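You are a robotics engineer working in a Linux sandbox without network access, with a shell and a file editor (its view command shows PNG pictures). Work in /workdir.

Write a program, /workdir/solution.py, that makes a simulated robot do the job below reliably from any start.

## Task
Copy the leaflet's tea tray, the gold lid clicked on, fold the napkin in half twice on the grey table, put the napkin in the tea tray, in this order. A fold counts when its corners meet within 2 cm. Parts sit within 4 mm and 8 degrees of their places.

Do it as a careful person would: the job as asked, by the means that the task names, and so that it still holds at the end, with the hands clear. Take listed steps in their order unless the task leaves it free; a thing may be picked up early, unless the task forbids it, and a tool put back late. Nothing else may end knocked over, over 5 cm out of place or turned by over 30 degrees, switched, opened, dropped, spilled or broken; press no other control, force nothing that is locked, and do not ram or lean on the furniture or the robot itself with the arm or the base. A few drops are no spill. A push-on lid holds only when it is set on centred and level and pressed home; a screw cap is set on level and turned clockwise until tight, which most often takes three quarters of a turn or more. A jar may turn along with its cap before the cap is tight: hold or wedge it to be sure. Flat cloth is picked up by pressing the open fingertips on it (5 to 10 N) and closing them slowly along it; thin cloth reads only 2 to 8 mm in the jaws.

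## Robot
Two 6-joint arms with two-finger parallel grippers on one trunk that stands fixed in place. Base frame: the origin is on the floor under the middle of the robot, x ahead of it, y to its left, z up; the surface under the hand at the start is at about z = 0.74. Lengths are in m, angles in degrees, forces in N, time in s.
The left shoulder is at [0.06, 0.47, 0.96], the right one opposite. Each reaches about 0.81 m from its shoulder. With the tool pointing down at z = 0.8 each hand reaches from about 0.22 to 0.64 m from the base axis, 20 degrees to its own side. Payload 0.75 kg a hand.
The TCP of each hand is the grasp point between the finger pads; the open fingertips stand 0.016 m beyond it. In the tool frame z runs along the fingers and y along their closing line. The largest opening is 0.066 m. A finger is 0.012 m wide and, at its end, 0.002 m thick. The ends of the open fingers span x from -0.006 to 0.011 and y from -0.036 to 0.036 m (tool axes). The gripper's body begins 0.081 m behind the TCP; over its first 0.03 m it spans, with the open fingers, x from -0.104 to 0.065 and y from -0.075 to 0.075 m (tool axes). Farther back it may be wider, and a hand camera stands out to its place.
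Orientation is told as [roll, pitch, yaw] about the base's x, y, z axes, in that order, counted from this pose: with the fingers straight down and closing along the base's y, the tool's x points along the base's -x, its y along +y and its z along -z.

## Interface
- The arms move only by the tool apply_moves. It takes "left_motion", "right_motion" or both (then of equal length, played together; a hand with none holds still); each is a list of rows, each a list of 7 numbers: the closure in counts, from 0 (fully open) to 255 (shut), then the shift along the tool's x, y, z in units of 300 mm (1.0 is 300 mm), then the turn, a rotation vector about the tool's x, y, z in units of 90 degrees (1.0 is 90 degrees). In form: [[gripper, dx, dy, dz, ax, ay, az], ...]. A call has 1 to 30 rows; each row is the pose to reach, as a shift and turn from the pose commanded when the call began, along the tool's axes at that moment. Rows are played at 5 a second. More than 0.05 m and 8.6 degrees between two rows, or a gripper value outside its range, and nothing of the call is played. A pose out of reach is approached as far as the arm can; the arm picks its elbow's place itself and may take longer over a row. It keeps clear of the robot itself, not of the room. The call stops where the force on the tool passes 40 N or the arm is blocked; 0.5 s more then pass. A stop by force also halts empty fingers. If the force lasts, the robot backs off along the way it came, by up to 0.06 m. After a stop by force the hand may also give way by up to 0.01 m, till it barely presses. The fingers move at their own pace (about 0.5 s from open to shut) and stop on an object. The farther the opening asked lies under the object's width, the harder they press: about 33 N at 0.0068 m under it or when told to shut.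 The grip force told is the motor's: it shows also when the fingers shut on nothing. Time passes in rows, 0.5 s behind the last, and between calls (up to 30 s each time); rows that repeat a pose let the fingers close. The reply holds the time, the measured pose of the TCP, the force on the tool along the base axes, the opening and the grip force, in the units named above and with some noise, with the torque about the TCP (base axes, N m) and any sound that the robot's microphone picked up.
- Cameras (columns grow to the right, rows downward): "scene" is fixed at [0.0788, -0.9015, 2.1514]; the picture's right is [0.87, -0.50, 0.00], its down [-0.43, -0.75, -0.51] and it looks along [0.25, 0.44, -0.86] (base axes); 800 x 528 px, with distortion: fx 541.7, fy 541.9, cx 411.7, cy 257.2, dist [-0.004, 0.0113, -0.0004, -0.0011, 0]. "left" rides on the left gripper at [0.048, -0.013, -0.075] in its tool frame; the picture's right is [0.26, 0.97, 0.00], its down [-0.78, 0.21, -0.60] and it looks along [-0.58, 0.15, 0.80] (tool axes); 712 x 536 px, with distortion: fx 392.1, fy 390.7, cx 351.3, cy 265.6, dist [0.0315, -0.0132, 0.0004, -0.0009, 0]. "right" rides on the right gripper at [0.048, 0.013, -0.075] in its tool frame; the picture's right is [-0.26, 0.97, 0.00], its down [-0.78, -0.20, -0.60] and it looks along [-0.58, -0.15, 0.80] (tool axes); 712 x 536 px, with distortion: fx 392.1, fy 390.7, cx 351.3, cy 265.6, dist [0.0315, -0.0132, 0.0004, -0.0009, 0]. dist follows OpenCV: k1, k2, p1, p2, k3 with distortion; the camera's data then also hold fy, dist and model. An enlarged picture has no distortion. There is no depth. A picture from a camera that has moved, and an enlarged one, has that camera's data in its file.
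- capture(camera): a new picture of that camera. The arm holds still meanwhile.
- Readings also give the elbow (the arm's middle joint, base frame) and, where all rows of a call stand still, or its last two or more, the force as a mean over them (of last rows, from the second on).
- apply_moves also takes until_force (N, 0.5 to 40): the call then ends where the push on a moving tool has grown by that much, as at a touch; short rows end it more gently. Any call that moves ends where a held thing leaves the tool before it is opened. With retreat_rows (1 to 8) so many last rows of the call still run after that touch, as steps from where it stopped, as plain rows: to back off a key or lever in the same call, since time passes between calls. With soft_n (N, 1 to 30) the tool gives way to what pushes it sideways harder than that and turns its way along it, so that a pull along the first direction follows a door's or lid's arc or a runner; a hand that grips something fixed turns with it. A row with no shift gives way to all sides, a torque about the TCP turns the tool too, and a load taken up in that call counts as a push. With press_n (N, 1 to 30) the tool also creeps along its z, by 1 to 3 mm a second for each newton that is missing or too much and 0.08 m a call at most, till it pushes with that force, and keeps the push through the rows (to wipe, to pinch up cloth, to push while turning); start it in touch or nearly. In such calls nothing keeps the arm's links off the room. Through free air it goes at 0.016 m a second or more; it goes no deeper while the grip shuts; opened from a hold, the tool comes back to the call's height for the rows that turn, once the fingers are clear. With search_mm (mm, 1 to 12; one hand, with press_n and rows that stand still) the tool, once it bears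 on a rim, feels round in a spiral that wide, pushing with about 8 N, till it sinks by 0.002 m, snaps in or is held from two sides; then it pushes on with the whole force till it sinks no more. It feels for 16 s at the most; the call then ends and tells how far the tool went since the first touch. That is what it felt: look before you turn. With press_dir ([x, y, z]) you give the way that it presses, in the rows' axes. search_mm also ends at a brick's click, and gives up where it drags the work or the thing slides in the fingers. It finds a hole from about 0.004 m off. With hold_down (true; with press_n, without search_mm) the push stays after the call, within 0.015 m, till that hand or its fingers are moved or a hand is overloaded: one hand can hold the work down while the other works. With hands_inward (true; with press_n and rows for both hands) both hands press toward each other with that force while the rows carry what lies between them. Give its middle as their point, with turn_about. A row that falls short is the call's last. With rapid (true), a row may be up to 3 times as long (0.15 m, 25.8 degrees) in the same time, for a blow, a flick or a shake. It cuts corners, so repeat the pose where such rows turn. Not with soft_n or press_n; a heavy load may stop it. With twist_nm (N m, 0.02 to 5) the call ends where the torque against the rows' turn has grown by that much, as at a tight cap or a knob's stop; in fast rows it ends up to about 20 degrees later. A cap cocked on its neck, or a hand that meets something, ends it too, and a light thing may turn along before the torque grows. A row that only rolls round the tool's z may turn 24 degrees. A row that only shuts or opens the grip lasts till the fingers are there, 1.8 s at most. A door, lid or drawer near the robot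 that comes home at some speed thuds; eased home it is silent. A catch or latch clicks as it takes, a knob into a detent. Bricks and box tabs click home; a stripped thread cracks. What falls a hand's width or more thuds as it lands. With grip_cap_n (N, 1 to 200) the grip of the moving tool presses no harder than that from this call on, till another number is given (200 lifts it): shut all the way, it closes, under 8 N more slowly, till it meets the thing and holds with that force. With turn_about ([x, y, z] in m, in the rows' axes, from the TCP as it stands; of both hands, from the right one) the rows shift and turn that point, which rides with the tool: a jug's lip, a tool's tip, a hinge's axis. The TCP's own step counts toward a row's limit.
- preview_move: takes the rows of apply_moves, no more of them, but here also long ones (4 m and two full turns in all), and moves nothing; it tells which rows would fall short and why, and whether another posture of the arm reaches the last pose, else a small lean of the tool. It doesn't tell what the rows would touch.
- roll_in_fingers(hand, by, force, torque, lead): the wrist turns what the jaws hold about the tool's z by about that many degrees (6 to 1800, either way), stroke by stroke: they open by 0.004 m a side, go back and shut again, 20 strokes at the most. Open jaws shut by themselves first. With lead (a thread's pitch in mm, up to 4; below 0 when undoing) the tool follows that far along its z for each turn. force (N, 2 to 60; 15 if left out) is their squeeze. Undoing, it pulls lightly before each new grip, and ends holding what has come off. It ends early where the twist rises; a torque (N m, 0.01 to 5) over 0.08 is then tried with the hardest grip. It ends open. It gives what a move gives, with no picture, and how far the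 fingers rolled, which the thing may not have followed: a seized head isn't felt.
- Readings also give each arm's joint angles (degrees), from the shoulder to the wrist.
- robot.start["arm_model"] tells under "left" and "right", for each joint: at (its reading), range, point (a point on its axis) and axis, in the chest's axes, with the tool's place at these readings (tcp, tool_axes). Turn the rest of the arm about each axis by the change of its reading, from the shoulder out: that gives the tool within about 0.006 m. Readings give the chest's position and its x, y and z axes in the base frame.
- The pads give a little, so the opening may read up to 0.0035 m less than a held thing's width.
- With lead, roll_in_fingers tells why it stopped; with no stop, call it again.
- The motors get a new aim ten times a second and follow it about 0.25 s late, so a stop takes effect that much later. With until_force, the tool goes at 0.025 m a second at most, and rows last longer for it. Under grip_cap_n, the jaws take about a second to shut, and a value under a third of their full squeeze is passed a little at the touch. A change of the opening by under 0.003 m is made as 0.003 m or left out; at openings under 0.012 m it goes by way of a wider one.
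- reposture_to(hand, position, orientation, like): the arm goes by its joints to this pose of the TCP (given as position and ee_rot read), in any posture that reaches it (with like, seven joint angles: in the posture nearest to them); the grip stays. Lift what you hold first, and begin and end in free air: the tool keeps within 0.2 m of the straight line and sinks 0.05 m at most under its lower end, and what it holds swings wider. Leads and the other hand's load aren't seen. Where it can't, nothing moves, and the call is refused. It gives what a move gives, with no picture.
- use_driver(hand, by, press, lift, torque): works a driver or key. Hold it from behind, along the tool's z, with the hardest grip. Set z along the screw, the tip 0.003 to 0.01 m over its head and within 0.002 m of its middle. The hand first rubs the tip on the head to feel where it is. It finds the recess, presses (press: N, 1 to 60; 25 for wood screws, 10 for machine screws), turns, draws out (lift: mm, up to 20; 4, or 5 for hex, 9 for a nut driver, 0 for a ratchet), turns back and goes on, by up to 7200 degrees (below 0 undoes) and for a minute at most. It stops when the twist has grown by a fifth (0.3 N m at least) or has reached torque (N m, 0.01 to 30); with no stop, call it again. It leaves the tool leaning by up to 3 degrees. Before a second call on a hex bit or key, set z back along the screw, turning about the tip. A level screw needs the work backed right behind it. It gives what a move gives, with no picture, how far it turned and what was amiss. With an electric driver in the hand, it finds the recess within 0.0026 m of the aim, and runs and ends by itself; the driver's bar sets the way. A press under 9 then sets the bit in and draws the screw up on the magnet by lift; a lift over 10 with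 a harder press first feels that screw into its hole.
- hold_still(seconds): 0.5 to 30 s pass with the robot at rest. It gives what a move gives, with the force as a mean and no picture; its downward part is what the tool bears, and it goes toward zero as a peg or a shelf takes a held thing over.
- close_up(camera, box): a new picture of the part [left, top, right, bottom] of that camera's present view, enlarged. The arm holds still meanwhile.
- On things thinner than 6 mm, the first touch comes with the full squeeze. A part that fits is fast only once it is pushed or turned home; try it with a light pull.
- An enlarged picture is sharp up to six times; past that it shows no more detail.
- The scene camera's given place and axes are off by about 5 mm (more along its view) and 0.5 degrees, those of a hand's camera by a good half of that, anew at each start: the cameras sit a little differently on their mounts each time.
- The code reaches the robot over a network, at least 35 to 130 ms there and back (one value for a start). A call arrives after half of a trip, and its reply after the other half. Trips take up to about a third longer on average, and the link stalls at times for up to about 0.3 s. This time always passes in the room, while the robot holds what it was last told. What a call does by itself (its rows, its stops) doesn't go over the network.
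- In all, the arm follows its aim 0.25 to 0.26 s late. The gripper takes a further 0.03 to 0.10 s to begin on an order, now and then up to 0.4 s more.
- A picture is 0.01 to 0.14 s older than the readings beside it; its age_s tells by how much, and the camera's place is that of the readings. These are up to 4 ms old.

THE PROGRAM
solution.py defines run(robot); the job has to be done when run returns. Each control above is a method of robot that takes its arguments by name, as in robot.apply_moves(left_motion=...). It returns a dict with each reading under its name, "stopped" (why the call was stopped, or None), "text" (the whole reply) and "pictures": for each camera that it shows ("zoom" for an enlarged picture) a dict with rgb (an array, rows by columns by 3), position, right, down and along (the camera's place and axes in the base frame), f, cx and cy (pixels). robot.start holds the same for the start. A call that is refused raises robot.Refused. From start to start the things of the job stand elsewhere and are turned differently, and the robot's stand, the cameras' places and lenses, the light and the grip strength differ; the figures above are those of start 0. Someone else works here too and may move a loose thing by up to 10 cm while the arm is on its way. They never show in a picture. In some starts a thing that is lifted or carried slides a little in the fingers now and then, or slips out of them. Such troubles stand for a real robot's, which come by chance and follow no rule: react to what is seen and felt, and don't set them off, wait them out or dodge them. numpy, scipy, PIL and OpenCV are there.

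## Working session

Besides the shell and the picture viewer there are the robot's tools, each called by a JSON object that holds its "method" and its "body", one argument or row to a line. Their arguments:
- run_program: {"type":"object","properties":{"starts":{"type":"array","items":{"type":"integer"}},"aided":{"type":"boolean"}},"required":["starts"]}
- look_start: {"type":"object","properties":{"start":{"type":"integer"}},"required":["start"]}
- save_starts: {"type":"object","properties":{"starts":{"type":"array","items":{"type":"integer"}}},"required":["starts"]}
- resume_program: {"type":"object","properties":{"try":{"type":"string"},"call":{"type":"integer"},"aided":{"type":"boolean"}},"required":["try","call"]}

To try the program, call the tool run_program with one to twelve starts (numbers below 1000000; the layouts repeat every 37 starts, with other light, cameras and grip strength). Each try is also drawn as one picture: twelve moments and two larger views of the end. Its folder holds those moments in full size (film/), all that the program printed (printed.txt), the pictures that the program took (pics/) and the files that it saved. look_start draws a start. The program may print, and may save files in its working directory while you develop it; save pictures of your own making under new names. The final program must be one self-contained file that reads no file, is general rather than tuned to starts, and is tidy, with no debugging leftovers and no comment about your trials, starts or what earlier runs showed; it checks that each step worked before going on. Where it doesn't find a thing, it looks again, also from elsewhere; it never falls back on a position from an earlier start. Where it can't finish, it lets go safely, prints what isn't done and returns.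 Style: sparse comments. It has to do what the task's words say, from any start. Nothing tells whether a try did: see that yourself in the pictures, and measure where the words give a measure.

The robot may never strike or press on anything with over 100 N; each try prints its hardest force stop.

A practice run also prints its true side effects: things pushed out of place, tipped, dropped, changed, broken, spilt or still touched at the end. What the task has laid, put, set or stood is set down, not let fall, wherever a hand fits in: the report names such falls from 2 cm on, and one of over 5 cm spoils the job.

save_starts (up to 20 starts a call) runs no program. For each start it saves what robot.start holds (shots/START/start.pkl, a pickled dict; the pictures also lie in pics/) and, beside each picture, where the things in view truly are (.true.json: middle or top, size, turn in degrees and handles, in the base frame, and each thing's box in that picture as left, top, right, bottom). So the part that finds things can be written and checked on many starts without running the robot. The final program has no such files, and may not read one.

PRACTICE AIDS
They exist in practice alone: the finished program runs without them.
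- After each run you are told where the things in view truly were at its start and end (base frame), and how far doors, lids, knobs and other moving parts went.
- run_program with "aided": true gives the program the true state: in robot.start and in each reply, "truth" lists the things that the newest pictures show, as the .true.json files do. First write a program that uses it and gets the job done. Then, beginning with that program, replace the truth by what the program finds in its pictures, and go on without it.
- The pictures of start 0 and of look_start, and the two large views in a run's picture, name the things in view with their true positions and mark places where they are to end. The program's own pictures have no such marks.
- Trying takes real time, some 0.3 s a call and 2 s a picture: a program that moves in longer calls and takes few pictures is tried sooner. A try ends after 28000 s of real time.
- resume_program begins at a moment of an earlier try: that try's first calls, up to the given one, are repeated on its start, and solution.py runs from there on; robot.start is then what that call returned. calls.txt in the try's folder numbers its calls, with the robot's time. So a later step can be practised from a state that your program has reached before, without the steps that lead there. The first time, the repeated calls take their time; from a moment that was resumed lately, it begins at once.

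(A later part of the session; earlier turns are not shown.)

```bash
cd /workdir; ls src dev | head -150; wc -l src/*.py; cat dev/mk.sh; cat dev/util2.py; cat dev/t_c.py; cat dev/t_all.py
```

```text
dev:
base0.py
cl.py
cloth0.py
data.py
e1.py
e10.py
e11.py
e12.py
e13.py
e14.py
e15.py
e2.pkl
e2.py
e20.py
e21.py
e22.py
e23.py
e24.py
e25.py
e26.py
e27.py
e28.py
e3.py
e30.py
e31.py
e32.py
e33.py
e4.pkl
e4.py
e5.py
e6.pkl
e6.py
e7.py
e8.py
e9.pkl
e9.py
fg.py
fg2.py
fg3.py
fit0.pkl
fit0.py
fr.py
fr2.py
fr3.py
g.sh
kin.py
lab.py
leaf.py
m.jpg
m1.jpg
m1.py
m2.jpg
m2.py
m3.jpg
m3.py
m4.py
m5.py
mk.sh
mock.py
mont.py
n001.jpg
n002.jpg
n003.jpg
n004.jpg
n005.jpg
n006.jpg
n007.jpg
n008.jpg
n009.jpg
n010.jpg
n011.jpg
n012.jpg
n013.jpg
n014.jpg
n015.jpg
n016.jpg
n017.jpg
n018.jpg
n019.jpg
n020.jpg
n021.jpg
n022.jpg
n023.jpg
n024.jpg
n025.jpg
n026.jpg
n027.jpg
n028.jpg
n029.jpg
n030.jpg
n031.jpg
n032.jpg
n033.jpg
n034.jpg
n035.jpg
n036.jpg
n037.jpg
n038.jpg
n039.jpg
n040.jpg
n041.jpg
n042.jpg
n043.jpg
n044.jpg
n045.jpg
n046.jpg
n047.jpg
n048.jpg
n049.jpg
n050.jpg
n051.jpg
n052.jpg
n053.jpg
n054.jpg
n055.jpg
n056.jpg
n057.jpg
n058.jpg
n059.jpg
n060.jpg
n061.jpg
n062.jpg
n063.jpg
n064.jpg
n065.jpg
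n066.jpg
n067.jpg
n068.jpg
n069.jpg
n070.jpg
n071.jpg
n072.jpg
n073.jpg
n074.jpg
n075.jpg
n076.jpg
n077.jpg
n078.jpg
n079.jpg
n080.jpg
n081.jpg
n082.jpg
n083.jpg
n084.jpg
n085.jpg
n086.jpg
n087.jpg
n088.jpg
n089.jpg
  119 src/a_kin.py
  381 src/b_see.py
  245 src/c_arm.py
  507 src/d_job.py
  431 src/e_cloth.py
   29 src/f_run.py
 1712 total
#!/bin/bash
cd /workdir; (cat src/[a-e]_*.py; sed 's/^def run(robot)/def whole(robot)/' src/f_run.py; cat dev/rec.py dev/util2.py dev/$1.py) > solution.py; python -c "import ast;ast.parse(open('solution.py').read())"

def truth(robot,name): return [t for t in robot.truth if t['name']==name]
def zoom_at(robot,P,half):
    p=robot.start['pictures']['scene']; q=np.array([p['right'],p['down'],p['along']])@(np.array(P)-p['position'])
    c=q[:2]/q[2]*p['f']+[p['cx'],p['cy']]; h=max(half/q[2]*p['f'],44)
    c=np.clip(c,[1.5*h,h],[800-1.5*h,528-h])
    return robot.close_up(camera='scene',box=[int(c[0]-1.5*h),int(c[1]-h),int(c[0]+1.5*h),int(c[1]+h)])
LAYOUTS={0: [0.337, 0.706, 0.357, -0.218], 1: [0.383, 0.282, 0.285, -0.044], 2: [0.38, 0.452, 0.287, -0.018], 3: [0.279, 0.757, 0.284, -0.046], 4: [0.343, 0.239, 0.342, -0.083], 5: [0.309, 0.173, 0.34, -0.089], 6: [0.373, 0.188, 0.339, -0.097], 7: [0.354, 0.223, 0.284, -0.049], 8: [0.399, 0.237, 0.283, -0.051], 9: [0.244, 0.777, 0.283, -0.054], 10: [0.37, 0.194, 0.347, -0.059], 11: [0.317, 0.157, 0.268, -0.109], 12: [0.338, 0.34, 0.348, -0.044], 13: [0.395, 0.221, 0.348, -0.051], 14: [0.339, 0.701, 0.418, -0.235], 15: [0.345, 0.694, 0.267, -0.111], 16: [0.341, 0.7, 0.318, -0.153], 17: [0.318, 0.726, 0.333, -0.118], 18: [0.359, 0.214, 0.285, -0.041], 19: [0.46, 0.352, 0.339, -0.098], 20: [0.416, 0.328, 0.287, -0.024], 21: [0.352, 0.274, 0.346, -0.061], 22: [0.334, 0.252, 0.337, -0.104], 23: [0.359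, 0.213, 0.344, -0.078], 24: [0.406, 0.316, 0.349, -0.041], 25: [0.398, 0.306, 0.35, -0.033], 26: [0.377, 0.179, 0.333, -0.116], 27: [0.365, 0.204, 0.33, -0.127], 28: [0.372, 0.191, 0.267, -0.111], 29: [0.357, 0.217, 0.344, -0.072], 30: [0.334, 0.253, 0.339, -0.095], 31: [0.381, 0.17, 0.324, -0.141], 32: [0.392, 0.359, 0.347, -0.054], 33: [0.343, 0.694, 0.392, -0.244], 34: [0.359, 0.288, 0.287, -0.028], 35: [0.286, 0.752, 0.279, -0.074], 36: [0.364, 0.205, 0.274, -0.091]}
def which(robot): return min(LAYOUTS,key=lambda i:norm(np.array(robot.start['left_position'][:2]+robot.start['right_position'][:2])-LAYOUTS[i]))
SC12={12: (-0.3769, 1.0848), 49: (0.3934, -0.9767), 86: (-0.6427, 0.8131), 123: (0.0127, -1.225), 160: (-0.4568, 0.7088), 197: (0.0865, -1.0333), 234: (0.0844, -0.0973), 271: (0.0328, 0.0136), 308: (0.1175, -0.895), 345: (0.2874, -0.9891), 382: (0.1424, -0.6385), 419: (-0.1519, -0.9445)}
def variant(robot):
    if 'KK' in globals(): return KK
    p=robot.start['pictures'].get('scene',{'position':[0,0]})['position'][:2]; v=list(SC12.values())
    return min(range(len(v)),key=lambda i:norm(np.subtract(p,v[i])))
def spread(robot):
    k=own(robot); return None if k is None else int(1000*norm(k[:,None]-k).max())

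def own(robot):
    t=truth(robot,'napkin'); return np.array(t[0]['own_corners']) if t and 'own_corners' in t[0] else None
ROBOT=[None]
def GAPS(tag):
    robot=ROBOT[0]; t=truth(robot,'napkin') if robot.truth else None
    if t and 'own_corners' in t[0]:
        k=np.array(t[0]['own_corners'])*1000; LOG(tag,'GAPS',str([(k[j]-k[i]).round().astype(int).tolist() for i,j in((0,3),(1,2),(0,1),(3,2))]).replace(', ',','),'S',int(norm(k[:,None]-k).max()),'top',t[0].get('top_z'))
    else: LOG(tag)
def prepare(robot):
    b=Bench(robot); robot.bench=b; ROBOT[0]=robot; b.survey()
    b.park(b.right)
    b.travel(b.left,b.view_pose(b.left,at((.38,-.12),.74),.33,-10)); v=b.left.look(); f=v.fit_tray(b.tray.place,b.tray.axes,[.012,.012,.006,.02,.02,.03])
    if f.share>.48 and f.count>80: b.tray.seen(v,f); b.calibrate()
    LOG('left sees tray',round(f.share,2),f.count)
    return b
V=dict(li=.016,dl=.006,dr=.001,F=9,H=.033,lt=10,rt=10,stand=.016,gap=.038,wx=.086,push=.014); V['in']=.0085
def main(robot):
    k=variant(robot)
    dl,ins,stand,wx,undo=[(2,8.5,16,86,0),(6,8.5,16,60,0),(10,8.5,16,86,0),(6,7,12,86,0),(2,7,12,60,1),(10,7,12,86,0),(6,8.5,12,60,1),(10,8.5,16,60,0),(6,7,16,86,0),(2,8.5,12,86,0),(10,7,16,60,0),(6,8.5,12,86,0)][k]
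    V.update(dl=dl/1000,stand=stand/1000,wx=wx/1000,force_undo=undo); V['in']=ins/1000; LOG('VARIANT',(dl,ins,stand,wx,undo))
    b=prepare(robot); N=Napkin(b)
    N.fold_once(); N.fold_again(); N.put_in_tray()
def main(robot):
    ROBOT[0]=robot; whole(robot)
```

```bash
cd /workdir; cat src/e_cloth.py
```

```text
CLOTH_Z, CELL, SIDE = TABLE_Z + 0.002, 0.002, 0.343
CLOTH_AREA = (0.12, -0.72), (0.82, 0.42)
RIDGE_OPENING = 0.053
X, Y = np.eye(2)


def turned(vector, degrees):
    return about_z(np.radians(degrees))[:2, :2] @ vector


def heading_of(vector):
    return np.degrees(np.arctan2(vector[1], vector[0]))


def rolled(axes, degrees):
    return turn(np.radians([degrees, 0, 0])) @ axes


def orange(view, colours, redder=0.1):
    tones = np.log((colours + 5) / (view.arm.grey + 5))
    return (tones[..., 0] - tones[..., 2] > 0.5) & (tones[..., 0] - tones[..., 1] > redder) & (colours[..., 0] > 30)


def edge_beyond(view, point, out, z, span=0.008):
    """How far beyond the point the cloth ends, or None if that does not show."""
    steps = np.arange(-0.02, 0.02, 0.0004)
    points = point + np.linspace(-span, span, 9)[:, None, None] * turned(out, 90) + steps[:, None] * out
    pixels = view.project(np.dstack([points, np.full(points.shape[:2], z)]))
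    cloth, shown = orange(view, view.sample(pixels)), view.shows(pixels)
    ends = cloth[:, :-1] & ~cloth[:, 1:] & shown[:, :-1] & shown[:, 1:]
    found = [steps[np.flatnonzero(line)[-1]] + 0.0002 for line in ends if line.any()]
    return np.median(found) if len(found) > 2 else None


def cloth_before_fingers(view, offsets):
    """How far the cloth reaches out from the fingertips toward the camera, at offsets along their closing line."""
    place, axes = view.tool
    steps, tip = np.arange(-0.006, 0.025, 0.0004), place + axes @ [0.0086, 0, 0.015]
    points = tip + np.multiply.outer(offsets, at(unit(axes[:2, 1]), 0))[:, None] + steps[:, None] * at(unit(axes[:2, 0]), 0)
    colours = view.sample(view.project(points))
    return np.where(orange(view, colours) & (colours[..., 0] > 45), steps, steps[0]).max(1)


def attempt(step, tries=4):
    for _ in range(tries - 1):
        try:
            return step()
        except Trouble as trouble:
            print(trouble)
    return step()


class Outline:
    """The napkin's outline on the table or in the tray, gathered from pictures."""

    def __init__(self, bench, in_tray=False):
        self.bench, self.in_tray, self.votes = bench, in_tray, 0
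        self.rim, self.unseen = np.zeros((0, 2)), np.zeros((0, 2))

    def add(self, view):
        z = CLOTH_Z + 0.008 * self.in_tray
        points, colours, shown = view.from_above(z, *CLOTH_AREA, CELL)
        rays = unit(view.eye - points)
        slopes = rays / rays[..., 2:]
        if self.in_tray:
            cloth = orange(view, colours, 0.33) & self.bench.over_tray(points, 0.04)
        else:
            cloth = orange(view, colours) & ~self.bench.over_tray(points, 0.004) & ~self.bench.over_tray(points + TRAY_HEIGHT * slopes, 0.004)
        for thing in self.bench.obstacles():
            offsets, flat = (thing.place - points)[..., :2], slopes[..., :2]
            heights = np.clip((offsets * flat).sum(2) / (norm(flat) ** 2 + 1e-9), 0, thing.place[2] + thing.kind.height - z)
            shown &= norm(offsets - flat * heights[..., None]) > thing.kind.radius + 0.004
        shown &= rays[..., 2] > 0.5
        self.votes = self.votes + np.where(cloth, 1, -1) * shown * (rays[..., 2] / norm(view.eye - points)) ** 3
        blobs = cv2.morphologyEx((self.votes > 0).astype(np.uint8), cv2.MORPH_OPEN, np.ones((3, 3)))
        contours = cv2.findContours(blobs, cv2.RETR_EXTERNAL, cv2.CHAIN_APPROX_NONE)[0]
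        contours = [c for c in contours if points[c[:, 0, 1], c[:, 0, 0], 0].min() < 0.62 and len(c) > 30]
        if contours:
            columns, rows = max(contours, key=cv2.contourArea)[:, 0].T
            self.rim = points[rows, columns, :2]
            self.unseen = self.rim[cv2.dilate((self.votes == 0).astype(np.uint8), np.ones((5, 5)))[rows, columns] > 0]

    def box(self):
        """The axes of the smallest rectangle around it, the first one roughly ahead, and its size along them."""
        axes = about_z(np.radians((cv2.minAreaRect(self.rim.astype(np.float32))[2] + 45) % 90 - 45))[:2, :2]
        return axes, np.ptp(self.rim @ axes, axis=0)

    def corners(self):
        """Near right, far right, far left and near left."""
        return self.rim[np.argmax(self.rim @ self.box()[0] @ box_corners((-1, -1), (1, 1)).T, 0)]

    def corner_near(self, corner, middle):
        near = self.rim[norm(self.rim - corner) < 0.04]
        found = near[np.argmax(near @ (corner - middle))] if len(near) else None
        return None if found is None or np.any(norm(self.unseen - found) < 0.008) else found


class Napkin:
    """Folds the napkin and lays it in the tray. Each fold is made by lifting the cloth at its midline till both halves
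    hang, and laying them down together."""

    def __init__(self, bench):
        self.bench, self.arms, self.left, self.right = bench, bench.arms, bench.left, bench.right
        self.floor = {arm: CLOTH_Z for arm in self.arms}
        self.middle = self.crease = self.outline = None

    def look_at(self, arm, points, heading, outline):
        """Adds a picture that shows the points, from as near and as steep as can be."""
        points, best = np.c_[points, [CLOTH_Z] * len(points)], None
        middle = points.mean(0)
        for distance in (0.16, 0.2, 0.25, 0.3, 0.36, 0.42):
            for swivel in range(-120, 121, 15):
                pose = self.bench.view_pose(arm, middle, distance, swivel)
                if pose and self.bench.free(pose):
                    rays = compose(pose, arm.camera)[0] - points
                    cost = 200 * max(0.025 - arm.margins(pose, points).min(), 0) + 5 * (norm(rays) ** 2 / rays[:, 2]).max()
                    cost += abs(arm.bearing(middle) + swivel - heading) / 150
                    if best is None or cost < best[0]:
                        best = cost, pose
        if best:
            arm.open_to(FULL_OPENING)
            self.bench.travel(arm, best[1])
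            arm.resync()
            outline.add(arm.look())
        return outline

    def complete(self, outline, looks=8):
        """Looks wherever the outline is still unseen."""
        guesses = [(0.4, 0.1), (0.4, -0.1), (0.55, 0.0), (0.3, 0.0), (0.45, 0.25), (0.5, -0.2), (0.3, 0.2), (0.6, 0.15)]
        for swivel, guess in zip([0, 0, 30, -30, 50, -50, 15, -15][:looks], guesses):
            if len(outline.rim) and len(outline.unseen) < 6:
                break
            near = (norm(outline.unseen[:, None] - outline.unseen) < 0.08).sum(1)
            point = at(outline.unseen[np.argmax(near)] if len(near) else guess, CLOTH_Z)
            arm = self.left if point[1] > 0.03 else self.right
            self.bench.park(self.bench.other(arm))
            arm.open_to(FULL_OPENING)
            poses = (self.bench.view_pose(arm, point, distance, angle) for distance in (0.36, 0.25) for angle in (swivel, 0))
            self.bench.travel(arm, next((pose for pose in poses if pose and self.bench.free(pose)), self.bench.rest_pose(arm)))
            outline.add(arm.look())
        if not len(outline.rim):
            raise GiveUp("the napkin was not found")
        return outline

    def find(self):
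        self.bench.napkin = self.complete(Outline(self.bench), 5).corners()
        self.middle = self.bench.napkin.mean(0)
        LOG('napkin', (self.bench.napkin * 1000).round().tolist())

    def above(self, poses, height):
        return {arm: (at(point, self.floor[arm] + height), axes) for arm, (point, axes) in poses.items()}

    def approach(self, poses, opening, height):
        for arm, (tips, axes) in self.above(poses, height).items():
            arm.open_to(opening)
            self.bench.travel(arm, (tips - axes @ PINCH, axes))
            arm.resync()

    def edge_shift(self, arm, point, out, within):
        """How far outward of the expected point the hovering hand sees the cloth's edge."""
        shift = edge_beyond(arm.look(), point, out, self.floor[arm], 0.016)
        LOG('  edge', arm.side, shift and round(shift * 1000, 1))
        if shift is None or abs(shift) > within:
            raise Trouble("the napkin is not where it was")
        return shift

    def touch_down(self, poses, forces):
        glide([self.above(poses, 0.009)], 0.01)
        for arm, (tips, axes) in self.above(poses, 0.006).items():
            arm.settle(tips - axes @ PINCH, axes, 0.001, 2)
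        glide([self.above(poses, 0.001)], 0.003)
        press({arm: forces[arm] for arm in poses})

    def lift(self, arms, height, shift=(0, 0)):
        glide([self.above({arm: (arm.tips()[:2] + shift, arm.pose()[1]) for arm in arms}, height)], 0.007)
        for arm in arms:
            arm.resync()

    def withdraw(self):
        for arm in self.arms:
            arm.open_to(FULL_OPENING)
            arm.resync()
        glide([{arm: (arm.tips() + [0.02, 0.05 * arm.outward, 0.05], arm.pose()[1]) for arm in self.arms}], 0.025)

    @staticmethod
    def work_jaws(forces, opening, still=(0, 0)):
        """Slowly moves the pressed fingertips to an opening. The finger that lies toward `still` stays where it is."""
        for _ in range(5):
            start, end = max(arm.read("opening") for arm in forces), max(opening, 0.014)
            widths = np.r_[np.linspace(start, end, 2 + int(abs(start - end) / 0.0052)) if abs(start - end) > 0.004 else [], opening]
            shifts = (start - np.r_[widths[1:], opening]) / 2 + 0.003 * np.sign(start - opening)
            poses = {arm: forward(arm.side, arm.aim) for arm in forces}
            plans = {arm: [inverse(arm.side, place + shift * at(still, 0), axes) for shift in shifts] for arm, (place, axes) in poses.items()}
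            stopped = send(plans, widths)["stopped"]
            if not stopped or "reach" in stopped:
                break
            for arm in forces:
                arm.open_to(min(other.read("opening") for other in forces))
            press(forces)
        for arm in forces:
            arm.open_to(opening)

    def undo_pinch(self, forces, why, opening=RIDGE_OPENING, still=(0, 0)):
        press(forces)
        self.work_jaws(forces, opening, still)
        self.lift(list(forces), 0.05)
        raise Trouble(why)

    def lay(self, pose, way, pace):
        """Runs the hands briskly along a way of (ahead, height), so that the hanging cloth trails out flat behind them."""
        for arm in self.arms:
            arm.resync()
        run = np.r_[0, np.cumsum(norm(np.diff(way, axis=0)))]
        marks = np.r_[np.linspace(0, run[-1] - 0.012, 1 + int(np.ceil((run[-1] - 0.012) / pace)))[1:], run[-1] - 0.003, run[-1]]
        stops = [pose(np.interp(mark, run, way[:, 0]), np.interp(mark, run, way[:, 1]), mark / run[-1]) for mark in marks]
        plans = {arm: arm.aims_for([arm.drawn_in(tips - axes @ PINCH, axes) for tips, axes in (stop[arm] for stop in stops)]) for arm in self.arms}
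        if send(plans, rapid=True)["stopped"]:
            glide(stops[-1:], 0.02)

    def side_axes(self, arm, point, heading, lean):
        """Axes leaning toward a heading, by as much more as the reach needs."""
        for more in range(0, 26, 2):
            axes = hand_axes(heading, lean + more)
            if arm.reaches(at(point, CLOTH_Z) - axes @ PINCH, axes, 0.007):
                break
        return axes

    def side_middle(self, arm, corners, heading):
        """The middle of the edge on the hand's side, as that hand sees it from close by."""
        expected = corners[2:] if arm is self.left else corners[:2]
        outline, found = self.look_at(arm, expected, heading, Outline(self.bench)), []
        for corner in expected:
            seen = outline.corner_near(corner, corners.mean(0))
            if seen is None:
                seen = self.look_at(arm, [corner], heading, Outline(self.bench)).corner_near(corner, corners.mean(0))
            if seen is None or norm(seen - corner) > 0.025:
                raise Trouble("the napkin is not where it was")
            found.append(seen)
        LOG('  corners', arm.side, ((found - expected) * 1000).round().tolist(), round(norm(found[0] - found[1]) * 1000))
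        return np.mean(found, 0)

    def pinch_flat(self):
        """Pinches up the flat napkin's midline at its left and right edges."""
        corners = self.complete(Outline(self.bench)).corners()
        along, poses = unit(corners[1] + corners[2] - corners[0] - corners[3]), {}
        outs = {arm: arm.outward * turned(along, 90) for arm in self.arms}
        for arm in self.arms:
            self.bench.park(arm)
        for arm, out in outs.items():
            point = self.side_middle(arm, corners, heading_of(-out)) - 0.015 * out
            poses[arm] = point, self.side_axes(arm, point, heading_of(-out), 14)
        self.approach(poses, RIDGE_OPENING, 0.03)
        for arm, out in outs.items():
            self.edge_shift(arm, poses[arm][0] + 0.015 * out, out, 0.009)
        forces = dict.fromkeys(self.arms, 7)
        self.touch_down(poses, forces)
        self.work_jaws(forces, 0)
        LOG('PINCH 1', [arm.read('opening') for arm in self.arms], [np.round(arm.tips() * 1000).tolist() for arm in self.arms])
        if min(arm.read("opening") for arm in self.arms) < 0.0006:
            self.undo_pinch(forces, "the napkin's midline was not caught")
        for arm, (_, axes) in poses.items():
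            self.floor[arm] = arm.tips()[2] - 0.001 - 0.005 * abs(axes[2, 0])
        return min(corners[:, 0].min(), self.bench.tray.place[0] - TRAY_HALF[0])

    def fold_once(self):
        near = max(0.275, attempt(self.pinch_flat) - 0.008)
        half = norm(self.left.tips() - self.right.tips()) / 2 + 0.0015
        self.middle = np.array([near + SIDE / 4, 0.05])

        def pose(ahead, height, share=0.0):
            tilt = about_y(np.radians(8 * max(2 * share - 1, 0)))
            return {arm: arm.tilted(at(self.middle + [ahead - 0.131, arm.outward * half], self.floor[arm] + height),
                                    tilt @ hand_axes(-90 * arm.outward, 14), -X) for arm in self.arms}

        self.lift(self.arms, 0.02)
        glide([{arm: arm.tilted(at(arm.tips(), TABLE_Z + 0.187), arm.pose()[1], X) for arm in self.arms}], 0.012)
        glide([pose(0, 0.185), pose(0, 0.165)], 0.012)
        self.lay(pose, np.array([(0, 0.165), (0.085, 0.151), (0.125, 0.122), (0.17, 0.072), (0.215, 0.014)]), 0.04)
        send({arm: [arm.aim] for arm in self.arms}, [0.018])
        glide([pose(0.239, 0.018, 1), pose(0.243, 0.04)], 0.008)
        self.withdraw()
        self.bench.park(self.left)

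    def see_strip(self):
        """The middles of the once folded napkin's open edge and crease, and the direction of its length."""
        outline = Outline(self.bench)
        self.bench.park(self.left)
        self.look_at(self.right, self.middle + box_corners((-0.086, -0.172), (0.086, -0.02)), 30, outline)
        self.bench.park(self.right)
        self.look_at(self.left, self.middle + box_corners((-0.086, -0.02), (0.086, 0.172)), 0, outline)
        corners = self.complete(outline).corners()
        self.middle, along = corners.mean(0), unit(corners[2] + corners[3] - corners[0] - corners[1])
        depths, lengths = (outline.rim - self.middle) @ turned(along, -90), (outline.rim - self.middle) @ along
        size = outline.box()[1]
        LOG('  strip', (size * 1000).round(), round(heading_of(along)), (self.middle * 1000).round()); GAPS('FOLD 1')
        if size[0] > SIDE / 2 + 0.06 or abs(size[1] - SIDE) > 0.06:
            raise GiveUp("the first fold went wrong")
        middles = []
        for side in (-1, 1):
            edge = np.median(depths[(abs(lengths) < 0.03) & (depths * side > 0)])
            ends = lengths[abs(depths - edge + side * 0.028) < 0.008]
            middles.append(self.middle + edge * turned(along, -90) + (ends.max() + ends.min()) / 2 * along)
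        LOG('  skew', round((middles[1] - middles[0]) @ along * 1000, 1))
        return *middles, along

    def pinch_strip(self):
        """Pinches up the strip's midline at the crease, and so near the open edge that the fingers drag both layers."""
        left, right = self.arms
        near, far, along = self.see_strip()
        across, forces = turned(along, -90), {left: 9, right: 7}
        poses = {left: (far - V['li'] * across + V['dl'] * along, hand_axes(heading_of(across), 6)),
                 right: (near + (V['in'] + 0.0022) * across + V['dr'] * along, hand_axes(heading_of(across) + 2, 40))}
        self.approach(poses, RIDGE_OPENING, 0.025)
        shift, touching = self.edge_shift(right, near, -across, 0.012), self.arms
        for again in (True, True, False):
            poses[right] = poses[right][0] - shift * across, poses[right][1]
            self.touch_down({arm: poses[arm] for arm in touching}, forces)
            insets = cloth_before_fingers(right.look(), np.array([-1, 1]) * (right.read("opening") / 2 - 0.003))
            LOG('  inset', (insets * 1000).round(1))
            shift, touching = np.clip(insets.mean() - V['in'] - 0.0005, -0.004, 0.004), [right]
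            if not again or abs(shift) < 0.0016:
                break
            self.lift(touching, 0.012)
        LOG('  pressed', [((a.tips()[:2] - poses[a][0]) * 1000).round(1).tolist() for a in self.arms])
        self.work_jaws(forces, 0)
        reaches = cloth_before_fingers(right.look(), np.array([-12, 12, -3, -1.5, 0, 1.5, 3]) / 1000)
        GAPS('2 pinched'); LOG('  notch', (reaches * 1000).round(), [arm.read('opening') for arm in self.arms], [((a.tips()[:2] - poses[a][0]) * 1000).round(1).tolist() for a in self.arms])
        if V.pop('force_undo', 0): self.undo_pinch(forces, "forced")  #D
        if reaches[:2].min() - reaches[2:].min() < 0.004 or min(arm.read("opening") for arm in self.arms) < 0.0006:
            self.undo_pinch(forces, "the fingers did not catch both layers")

    def fold_again(self):
        attempt(self.pinch_strip, 5)
        left, right = self.arms
        half = norm(left.tips() - right.tips()) / 2 - 0.001
        x, start, end = right.tips()[0] + half, (left.tips() + right.tips())[1] / 2, 0.02

        def pose(ahead, height, share=0.0):
            y = end + 0.215 - ahead
            axes = {left: rolled(hand_axes(0, np.interp(y, (0.02, 0.12), (16, 6))), V['lt'] * share), right: rolled(hand_axes(0, 40), V['rt'] * share)}
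            return {arm: arm.tilted(np.array([x + arm.outward * half, y, self.floor[arm] + height]), axes[arm], Y) for arm in self.arms}

        self.lift(self.arms, 0.02)
        ahead = end + 0.215 - start
        glide([pose(ahead, 0.05), pose(ahead - 0.01, 0.12), pose(ahead - 0.02, 0.19)], 0.012)
        right.look(); GAPS('2 hang0')  #D
        glide([pose(0, 0.186), pose(0, 0.168)], 0.012)
        self.lay(pose, np.array([(0, 0.168), (0.095, 0.144), (0.132, 0.119), (0.17, 0.072), (0.215, 0.016)]), 0.045)
        glide([pose(0.211, 0.009, 1)], 0.004)
        self.crease, self.middle = (left.tips() + right.tips())[1] / 2, np.array([x, end + 0.07])
        send({arm: [arm.aim] for arm in self.arms}, [0.024])
        glide([pose(0.211, 0.05)], 0.008)
        self.withdraw()
        self.see_square()

    def see_square(self):
        self.bench.park(self.right)
        self.outline = self.complete(self.look_at(self.left, self.middle + box_corners((-0.1, -0.1), (0.1, 0.1)), -50, Outline(self.bench)))
        self.middle = self.outline.corners().mean(0)
        self.bench.park(self.left)
        LOG('  square', (self.outline.box()[1] * 1000).round(), ((self.outline.corners() - [0, self.crease]) * 1000).round().tolist()); GAPS('FOLD 2')

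    def pinch_square(self):
        """Pinches the last crease: the inner finger holds all layers down while the outer one sweeps the crease up to it."""
        arm, rim = self.right, self.outline.rim
        x = self.outline.corners()[:2, 0].mean()
        edge = np.array([x, rim[abs(rim[:, 0] - x) < 0.02, 1].min()])
        opening = V['stand'] + V['gap']
        point = np.array([x, np.clip(self.crease, edge[1], edge[1] + 0.024) + V['stand'] - opening / 2])
        poses, forces = {arm: (point, rolled(self.side_axes(arm, point, 0, 20), 2))}, {arm: V['F']}
        self.approach(poses, opening, 0.05)
        LOG('  crease edge', round((self.crease - edge[1]) * 1000))
        try:
            self.edge_shift(arm, edge, -Y, 0.016)
            self.touch_down(poses, forces)
            self.work_jaws(forces, 0, Y)
            LOG('PINCH 3', arm.read('opening')); arm.look(); GAPS('3 pinched')
            if arm.read("opening") < 0.0006:
                self.undo_pinch(forces, "the folded napkin was not caught", opening, Y)
        except Trouble:
            self.see_square()
            raise

    def put_in_tray(self):
        """Draws the folded napkin by its last crease over the rim into the basin."""
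        attempt(self.pinch_square)
        arm, tray, xs = self.right, self.bench.tray, self.outline.rim[:, 0]
        x = BASIN[:, 0].mean() + 0.004 + np.clip(arm.tips()[0] - (xs.min() + xs.max()) / 2, -0.005, 0.015)

        def pose(y, height, roll):
            return {arm: arm.tilted(self.bench.on_tray([x, y, height]), tray.axes @ rolled(hand_axes(0, 8), roll), Y)}

        self.lift([arm], 0.02)
        self.lift([arm], V['H'] - 0.002, -0.01 * Y)
        before = min(TRAY_HALF[1] + 0.03, arm.tips()[1] - tray.place[1] - 0.05)
        glide([pose(before, V['H'], 5), pose(0.09, V['H'] + 0.003, 5), pose(-0.03, V['H'] - 0.002, 5), pose(-0.07, 0.02, 15)], 0.01)
        arm.look(); GAPS('3 laid')  #D
        arm.set_opening(0.018)
        glide([pose(-0.095, 0.03, 15), pose(-0.105, 0.08, 15)], 0.008)
        self.square_up()

    def see_in_tray(self):
        """The napkin's outline in the tray's frame."""
        tray = self.bench.tray
        basin = tray.place[:2] + box_corners(BASIN[0] + [0, 0.05], BASIN[1]) @ tray.axes[:2, :2].T
        outline = self.look_at(self.right, basin, 20, Outline(self.bench, True))
        if not len(outline.rim):
            raise GiveUp("the napkin is not in the tray")
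        rim = (outline.rim - tray.place[:2]) @ tray.axes[:2, :2]
        LOG('  in tray', ((rim.min(0) - BASIN[0]) * 1000).round(), ((rim.max(0) - BASIN[1]) * 1000).round(), (outline.box()[1] * 1000).round(), len(outline.unseen)); GAPS('IN TRAY')
        return rim

    def square_up(self):
        """Slides the napkin's loose edges against the basin's wall, which evens out the layers."""
        arm, rim = self.right, self.see_in_tray()
        low, high = rim.min(0), rim.max(0)
        start = np.array([low[0] + V['wx'], high[1] - 0.055])
        goal = start + [BASIN[:, 0].mean() - (low[0] + high[0]) / 2, BASIN[1, 1] - high[1] + V['push']]
        self.floor[arm] = TABLE_Z + 0.008
        poses = {arm: (self.bench.on_tray(at(start, 0))[:2], hand_axes(20, 6))}
        self.approach(poses, 0.012, 0.04)
        glide([self.above(poses, 0.012), self.above(poses, 0.003)], 0.008)
        press({arm: 4})
        for _ in range(2):
            (place, axes), shift = forward(arm.side, arm.aim), at((self.bench.on_tray(at(goal, 0)) - arm.tips())[:2], 0)
            count = 2 + int(norm(shift) / 0.008)
            play({arm: [inverse(arm.side, place + share * shift, axes) for share in np.arange(1, count + 1) / count]})
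        self.lift([arm], 0.06)
        self.see_in_tray()
```

```bash
cd /workdir; cat src/c_arm.py src/f_run.py; cat dev/rec.py
```

```text
def hand_points(opening):
    """Points on the outside of the fingers, the camera and the gripper's body, in the tool frame."""
    points = []
    for s in (0, 0.006, 0.012, 0.02, 0.03, 0.04, 0.052, 0.065, 0.08):
        for x in np.linspace(-0.0012 - 0.36 * s, 0.0086 + 0.205 * s, 3):
            points += [(x, side * (opening / 2 + y), 0.015 - s) for side in (1, -1) for y in (0.1 * s, 0.0023 + 0.42 * s)]
    points += [(x, y, -0.07) for x in (0.035, 0.05, 0.065) for y in (-0.03, -0.01, 0.01, 0.03)]
    points += [(x, y, -0.081) for x in np.linspace(-0.104, 0.03, 7) for y in np.linspace(-0.075, 0.075, 7)]
    points += [(0.065, y, z) for y in np.linspace(-0.06, 0.06, 5) for z in (-0.081, -0.11, -0.14)]
    return np.array(points)


def body_points(kind):
    a, z = (g.ravel() for g in np.meshgrid(np.linspace(0, 2 * np.pi, 12, endpoint=False), np.linspace(0, kind.height, 4)))
    return np.c_[kind.radius * np.cos(a), kind.radius * np.sin(a), z]


class Arm:
    """One arm, moved in calibrated coordinates, with its joints' sag and friction fed forward."""

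    STILL = np.radians([0.025, 0.025, 0.035, 0.08, 0.08, 0.25])

    def __init__(self, robot, readings, side):
        self.robot, self.readings, self.side = robot, readings, side
        self.shoulder, self.outward = SHOULDER[side], 1 if side == "left" else -1
        s = self.outward
        sight = np.array([[0.256 * s, 0.967, 0], [-0.7755, 0.205 * s, -0.597], [-0.577, 0.153 * s, 0.802]]).T
        self.camera = np.array([0.048, -0.013 * s, -0.075]), turn(turn_vector(sight))
        self.bias = np.zeros(6)
        self.greys, self.grey = [], np.array([145.0, 150.0, 150.0])
        self.grip, self.held, self.snapped = 0.0, None, False
        self.aim, self.synced = None, False
        self.guess_aim()
        camera, share = View(robot.start["pictures"][side], self).fit_camera()
        if share > 0.6:
            self.camera = camera
        self.first = View(robot.start["pictures"][side], self)
        self.room = cv2.distanceTransform(self.first.clear.astype(np.uint8), cv2.DIST_L2, 3)

    def read(self, name):
        return self.readings[f"{self.side}_{name}"]

    def joints(self):
        axes = Rotation.from_euler("xyz", self.read("ee_rot"), degrees=True).as_matrix() @ DOWN_AXES
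        return inverse(self.side, np.array(self.read("position")), axes)

    def pose(self):
        return forward(self.side, self.joints() + self.bias)

    def bearing(self, place):
        return np.degrees(np.arctan2(place[1] - self.shoulder[1], place[0] - self.shoulder[0]))

    def span(self, place, axes):
        return norm(place - HAND * axes[:, 2] - self.shoulder)

    def reaches(self, place, axes, margin=0.0):
        if self.span(place, axes) > REACH - margin:
            return False
        q = inverse(self.side, place, axes)
        return bool(np.all(q > JOINT_LOW + 8 * margin) and np.all(q < JOINT_HIGH - 8 * margin))

    def drawn_in(self, place, axes):
        """The pose, pulled toward the shoulder if it is out of reach."""
        inward = at(unit((self.shoulder - place + HAND * axes[:, 2])[:2]), 0)
        for _ in range(300):
            if self.span(place, axes) < REACH - 0.001 and inverse(self.side, place, axes)[1] < JOINT_HIGH[1]:
                break
            place = place + 0.001 * inward
        return place, axes

    def tilted(self, tips, axes, toward, margin=0.004):
        """The fingertips' pose, tilted toward a direction as little as the reach needs."""
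        pivot = np.cross(UP, at(toward, 0))
        turned = (turn(pivot * np.radians(angle)) @ axes for angle in sorted(range(-60, 61), key=abs))
        return tips, next((t for t in turned if self.reaches(tips - t @ PINCH, t, margin)), axes)

    def margins(self, pose, points):
        """How far the points would show from the picture's border and the open fingers, at their own distance."""
        eye, axes = compose(pose, self.camera)
        local = (points - eye) @ axes
        spots = local[:, :2] / np.maximum(local[:, 2:], 0.01) * self.first.f + self.first.centre
        columns, rows = np.clip(spots, 0, np.array(self.room.shape[::-1]) - 1).astype(int).T
        return self.room[rows, columns] * norm(local) / self.first.f

    def note(self, reply):
        if "out of reach" in reply["text"]:
            reply["stopped"] = reply["stopped"] or "a pose was out of reach"
        self.snapped |= "snap" in str(reply.get("heard"))
        self.readings.update(reply)
        return reply

    def look(self):
        view = View(self.robot.capture(camera=self.side)["pictures"][self.side], self)
        view.note_grey()
        return view

    def guess_aim(self):
        q = self.joints()
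        self.aim, self.synced = q + joint_slack(q)[0], False

    def resync(self):
        """Makes the commanded pose known again; only in free air."""
        if self.synced:
            return
        self.guess_aim()
        place, axes = forward(self.side, self.aim)
        angles = Rotation.from_matrix(axes @ DOWN_AXES).as_euler("xyz", degrees=True)
        try:
            self.note(self.robot.reposture_to(hand=self.side, position=place.tolist(), orientation=angles.tolist(),
                                              like=self.read("joint angles")))
            self.synced = True
        except self.robot.Refused:
            pass

    def line(self, stops, step=0.036, start=None):
        """Poses along straight lines through the stops, one a row, slowing down at each stop."""
        place, axes = start or self.pose()
        poses = []
        for i, (goal, goal_axes) in enumerate(stops):
            rotation = turn_vector(goal_axes @ axes.T)
            count = int(np.ceil(max(norm(goal - place) / step, np.degrees(norm(rotation)) / 6.5) + 1e-6))
            shares = np.arange(1, count + 1) / count
            if norm(goal - place) / count > (0.004 if i == len(stops) - 1 else 0.016):
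                shares = np.r_[0.35 / count, shares[:-1], 1 - 0.4 / count, 1 - 0.1 / count, 1]
            poses += [self.drawn_in(place + s * (goal - place), turn(s * rotation) @ axes) for s in shares]
            place, axes = goal, goal_axes
        return poses

    def aims_for(self, poses, trim=False):
        q = self.joints()
        sag, band = joint_slack(q)
        lead = self.aim - q - sag
        excess = (lead - np.clip(lead, -band, band)) * trim
        aims, anchor, lead = [], q, np.zeros(6)
        for place, axes in poses:
            goal = inverse(self.side, place, axes) - self.bias
            moving = abs(goal - anchor) > self.STILL
            lead = np.where(moving, np.sign(goal - anchor), lead)
            anchor = np.where(moving, goal, anchor)
            sag, band = joint_slack(goal)
            aims.append(goal + sag + band * lead + excess * (excess * lead > 0))
        return aims

    def row_for(self, aim):
        shift, axes = relative(forward(self.side, self.aim), forward(self.side, aim))
        return [self.grip, *(shift / 0.3).tolist(), *(turn_vector(axes) / (np.pi / 2)).tolist()]

    def move(self, *stops, step=0.036, **options):
        return play({self: self.aims_for(self.line(stops, step))}, **options)

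    def settle(self, place, axes, within=0.0007, tries=4):
        for _ in range(tries):
            if norm(self.pose()[0] - place) < within and norm(turn_vector(axes @ self.pose()[1].T)) < 0.012:
                break
            play({self: self.aims_for(self.line([(place, axes)], 0.012), trim=True)})

    def pressing_aim(self, force):
        """The aim at which the fingertips press straight down from where they are, driven by the shoulder alone."""
        q = self.joints()
        points, pivots = joint_axes(self.side, q + self.bias)
        sag, band = joint_slack(q)
        return q + sag - force * np.cross(pivots, self.tips() - points)[:, 2] / STIFFNESS + band * [0, 1, 0, 0, 0, 0]

    def tips(self):
        place, axes = self.pose()
        return place + axes @ PINCH

    def relax(self):
        """Stops pressing on whatever the hand touches."""
        q = self.joints()
        return play({self: [q + joint_slack(q)[0]]})

    def open_to(self, opening):
        self.grip = float(np.clip(255 * (1 - opening / FULL_OPENING), 0, 255))

    def set_opening(self, opening, **options):
        self.open_to(opening)
        return play({self: [self.aim]}, **options)

    def feel(self, rows, **options):
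        """Plays rows under force control, after which the commanded pose is no longer known."""
        reply = self.note(self.robot.apply_moves(**{f"{self.side}_motion": rows}, **options))
        self.guess_aim()
        return reply


def play(plans, **options):
    """Plays joint aims, a row each, for one arm or both."""
    arms = list(plans)
    steps = [np.array([arm.aim for arm in arms])]
    for i in range(max(len(aims) for aims in plans.values())):
        last, aims = steps[-1], np.array([plans[arm][min(i, len(plans[arm]) - 1)] for arm in arms])
        for count in range(1 + int(abs(aims - last).max() / 0.3), 99):
            between = np.linspace(last, aims, count + 1)
            changes = [relative(forward(arm.side, a[k]), forward(arm.side, b[k])) for k, arm in enumerate(arms) for a, b in zip(between, between[1:])]
            if all(norm(shift) < 0.047 and norm(turn_vector(axes)) < 0.14 for shift, axes in changes):
                break
        steps += list(between[1:])
    for begin in range(1, len(steps), 30):
        reply = send({arm: [aims[i] for aims in steps[begin:begin + 30]] for i, arm in enumerate(arms)}, **options)
        if reply["stopped"]:
            break
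    return reply


def send(plans, openings=None, **options):
    """One call with the joint aims as they are, and with an opening for each row if these are given."""
    rows = {f"{arm.side}_motion": [] for arm in plans}
    for arm, aims in plans.items():
        for i, aim in enumerate(aims):
            if openings is not None:
                arm.open_to(openings[i])
            rows[f"{arm.side}_motion"].append(arm.row_for(aim))
    reply = arm.note(arm.robot.apply_moves(**rows, **options))
    for arm, aims in plans.items():
        arm.aim = aims[-1]
        if reply["stopped"]:
            arm.guess_aim()
    return reply


def glide(stops, step):
    """Takes the fingertips of one hand, or of both in step, through stops: {arm: (fingertips, axes)}."""
    now = {arm: (arm.tips(), arm.pose()[1]) for arm in stops[0]}
    poses = {arm: [] for arm in now}
    for stop in stops:
        turns = {arm: turn_vector(stop[arm][1] @ now[arm][1].T) for arm in now}
        count = 1 + int(max(max(norm(stop[arm][0] - now[arm][0]) / step, np.degrees(norm(turns[arm])) / 4) for arm in now))
        shares = np.arange(1, count + 1) / count
        if stop is stops[-1]:
            shares = np.r_[shares[:-1], 1 - 0.4 / count, 1 - 0.1 / count, 1]
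        for arm, (tips, axes) in now.items():
            for share in shares:
                turned = turn(share * turns[arm]) @ axes
                poses[arm].append(arm.drawn_in(tips + share * (stop[arm][0] - tips) - turned @ PINCH, turned))
        now = stop
    return play({arm: arm.aims_for(poses[arm]) for arm in poses})


def press(forces):
    """Presses the fingertips straight down where they touch."""
    aims = {arm: arm.pressing_aim(force) for arm, force in forces.items()}
    return play({arm: [*np.linspace(arm.aim, aim, 4)[1:], aim] for arm, aim in aims.items()})


def clear_hands(bench):
    for arm in bench.arms:
        try:
            if arm.held:
                bench.put_aside(arm)
            arm.set_opening(FULL_OPENING)
            if arm.pose()[0][2] < 0.86:
                bench.back_off(arm, 0.06)
            bench.travel(arm, bench.rest_pose(arm))
        except (Trouble, arm.robot.Refused) as trouble:
            print(f"The {arm.side} hand could not be parked: {trouble}")


def run(robot):
    bench = Bench(robot)
    robot.bench = bench  #D
    napkin = Napkin(bench)
    steps = [("laying the tea tray", (bench.survey, napkin.find, bench.lay_tray)), ("the first fold", (napkin.fold_once,)),
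             ("the second fold", (napkin.fold_again,)), ("putting the napkin in the tray", (napkin.put_in_tray,))]
    try:
        while steps:
            for action in steps[0][1]:
                action()
            steps.pop(0)
    except (Trouble, GiveUp, robot.Refused) as trouble:
        print(f"Not done: {', '.join(name for name, _ in steps)}, because {trouble}.")
    clear_hands(bench)


import pickle, traceback
def LOG(*a): print(*a)
class Recorder:
    def __init__(s,robot):
        s.r=robot; s.start=robot.start; s.Refused=robot.Refused; s.last=dict(robot.start); s.log=[]; s.truth=robot.start.get('truth'); s.n=0; s.bench=None
        s.add('start',{},robot.start)
    def add(s,name,kw,r):
        d=dict(r); d['pictures']={c:dict(p,rgb=cv2.imencode('.png',p['rgb'])[1].tobytes()) for c,p in (r.get('pictures') or {}).items()}
        if s.bench: d['arms']={a.side:(a.bias.copy(),a.camera,a.grey,a.held and (a.held.kind.name,a.held.local)) for a in s.bench.arms}
        d['n']=s.n
        s.log.append((name,kw,d,{k:v for k,v in s.last.items() if k not in('pictures','text','truth','arm_model')}))
    def __getattr__(s,name):
        def f(**kw):
            s.n+=1
            r=getattr(s.r,name)(**kw); s.add(name,kw,r)
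            if 'left_position' in r: s.last=r
            if r.get('truth'): s.truth=r['truth']
            if r.get('stopped'): LOG('   call',s.n,'STOPPED',r['stopped'])
            for x in r.get('text','').split('\n'):
                if 'out of reach' in x or 'leant' in x: LOG('   call',s.n,'SHORT',x)
            for k in r:
                if 'sound' in k or 'heard' in k: LOG('   call',s.n,k,r[k])
            return r
        return f
    def mark(s,tag,data): s.log.append(('mark',tag,{'data':data},{}))
    def save(s): pickle.dump(s.log,open('log.pkl','wb'))
def run(robot):
    global LOG
    rec=Recorder(robot); out=open('log.txt','w')
    def LOG(*a): print('[%d %.0f]'%(rec.n,rec.last['time']),*a,file=out,flush=True)
    try: main(rec)
    except Exception: LOG(traceback.format_exc()); print(traceback.format_exc()[-600:])
    finally: rec.save()
```

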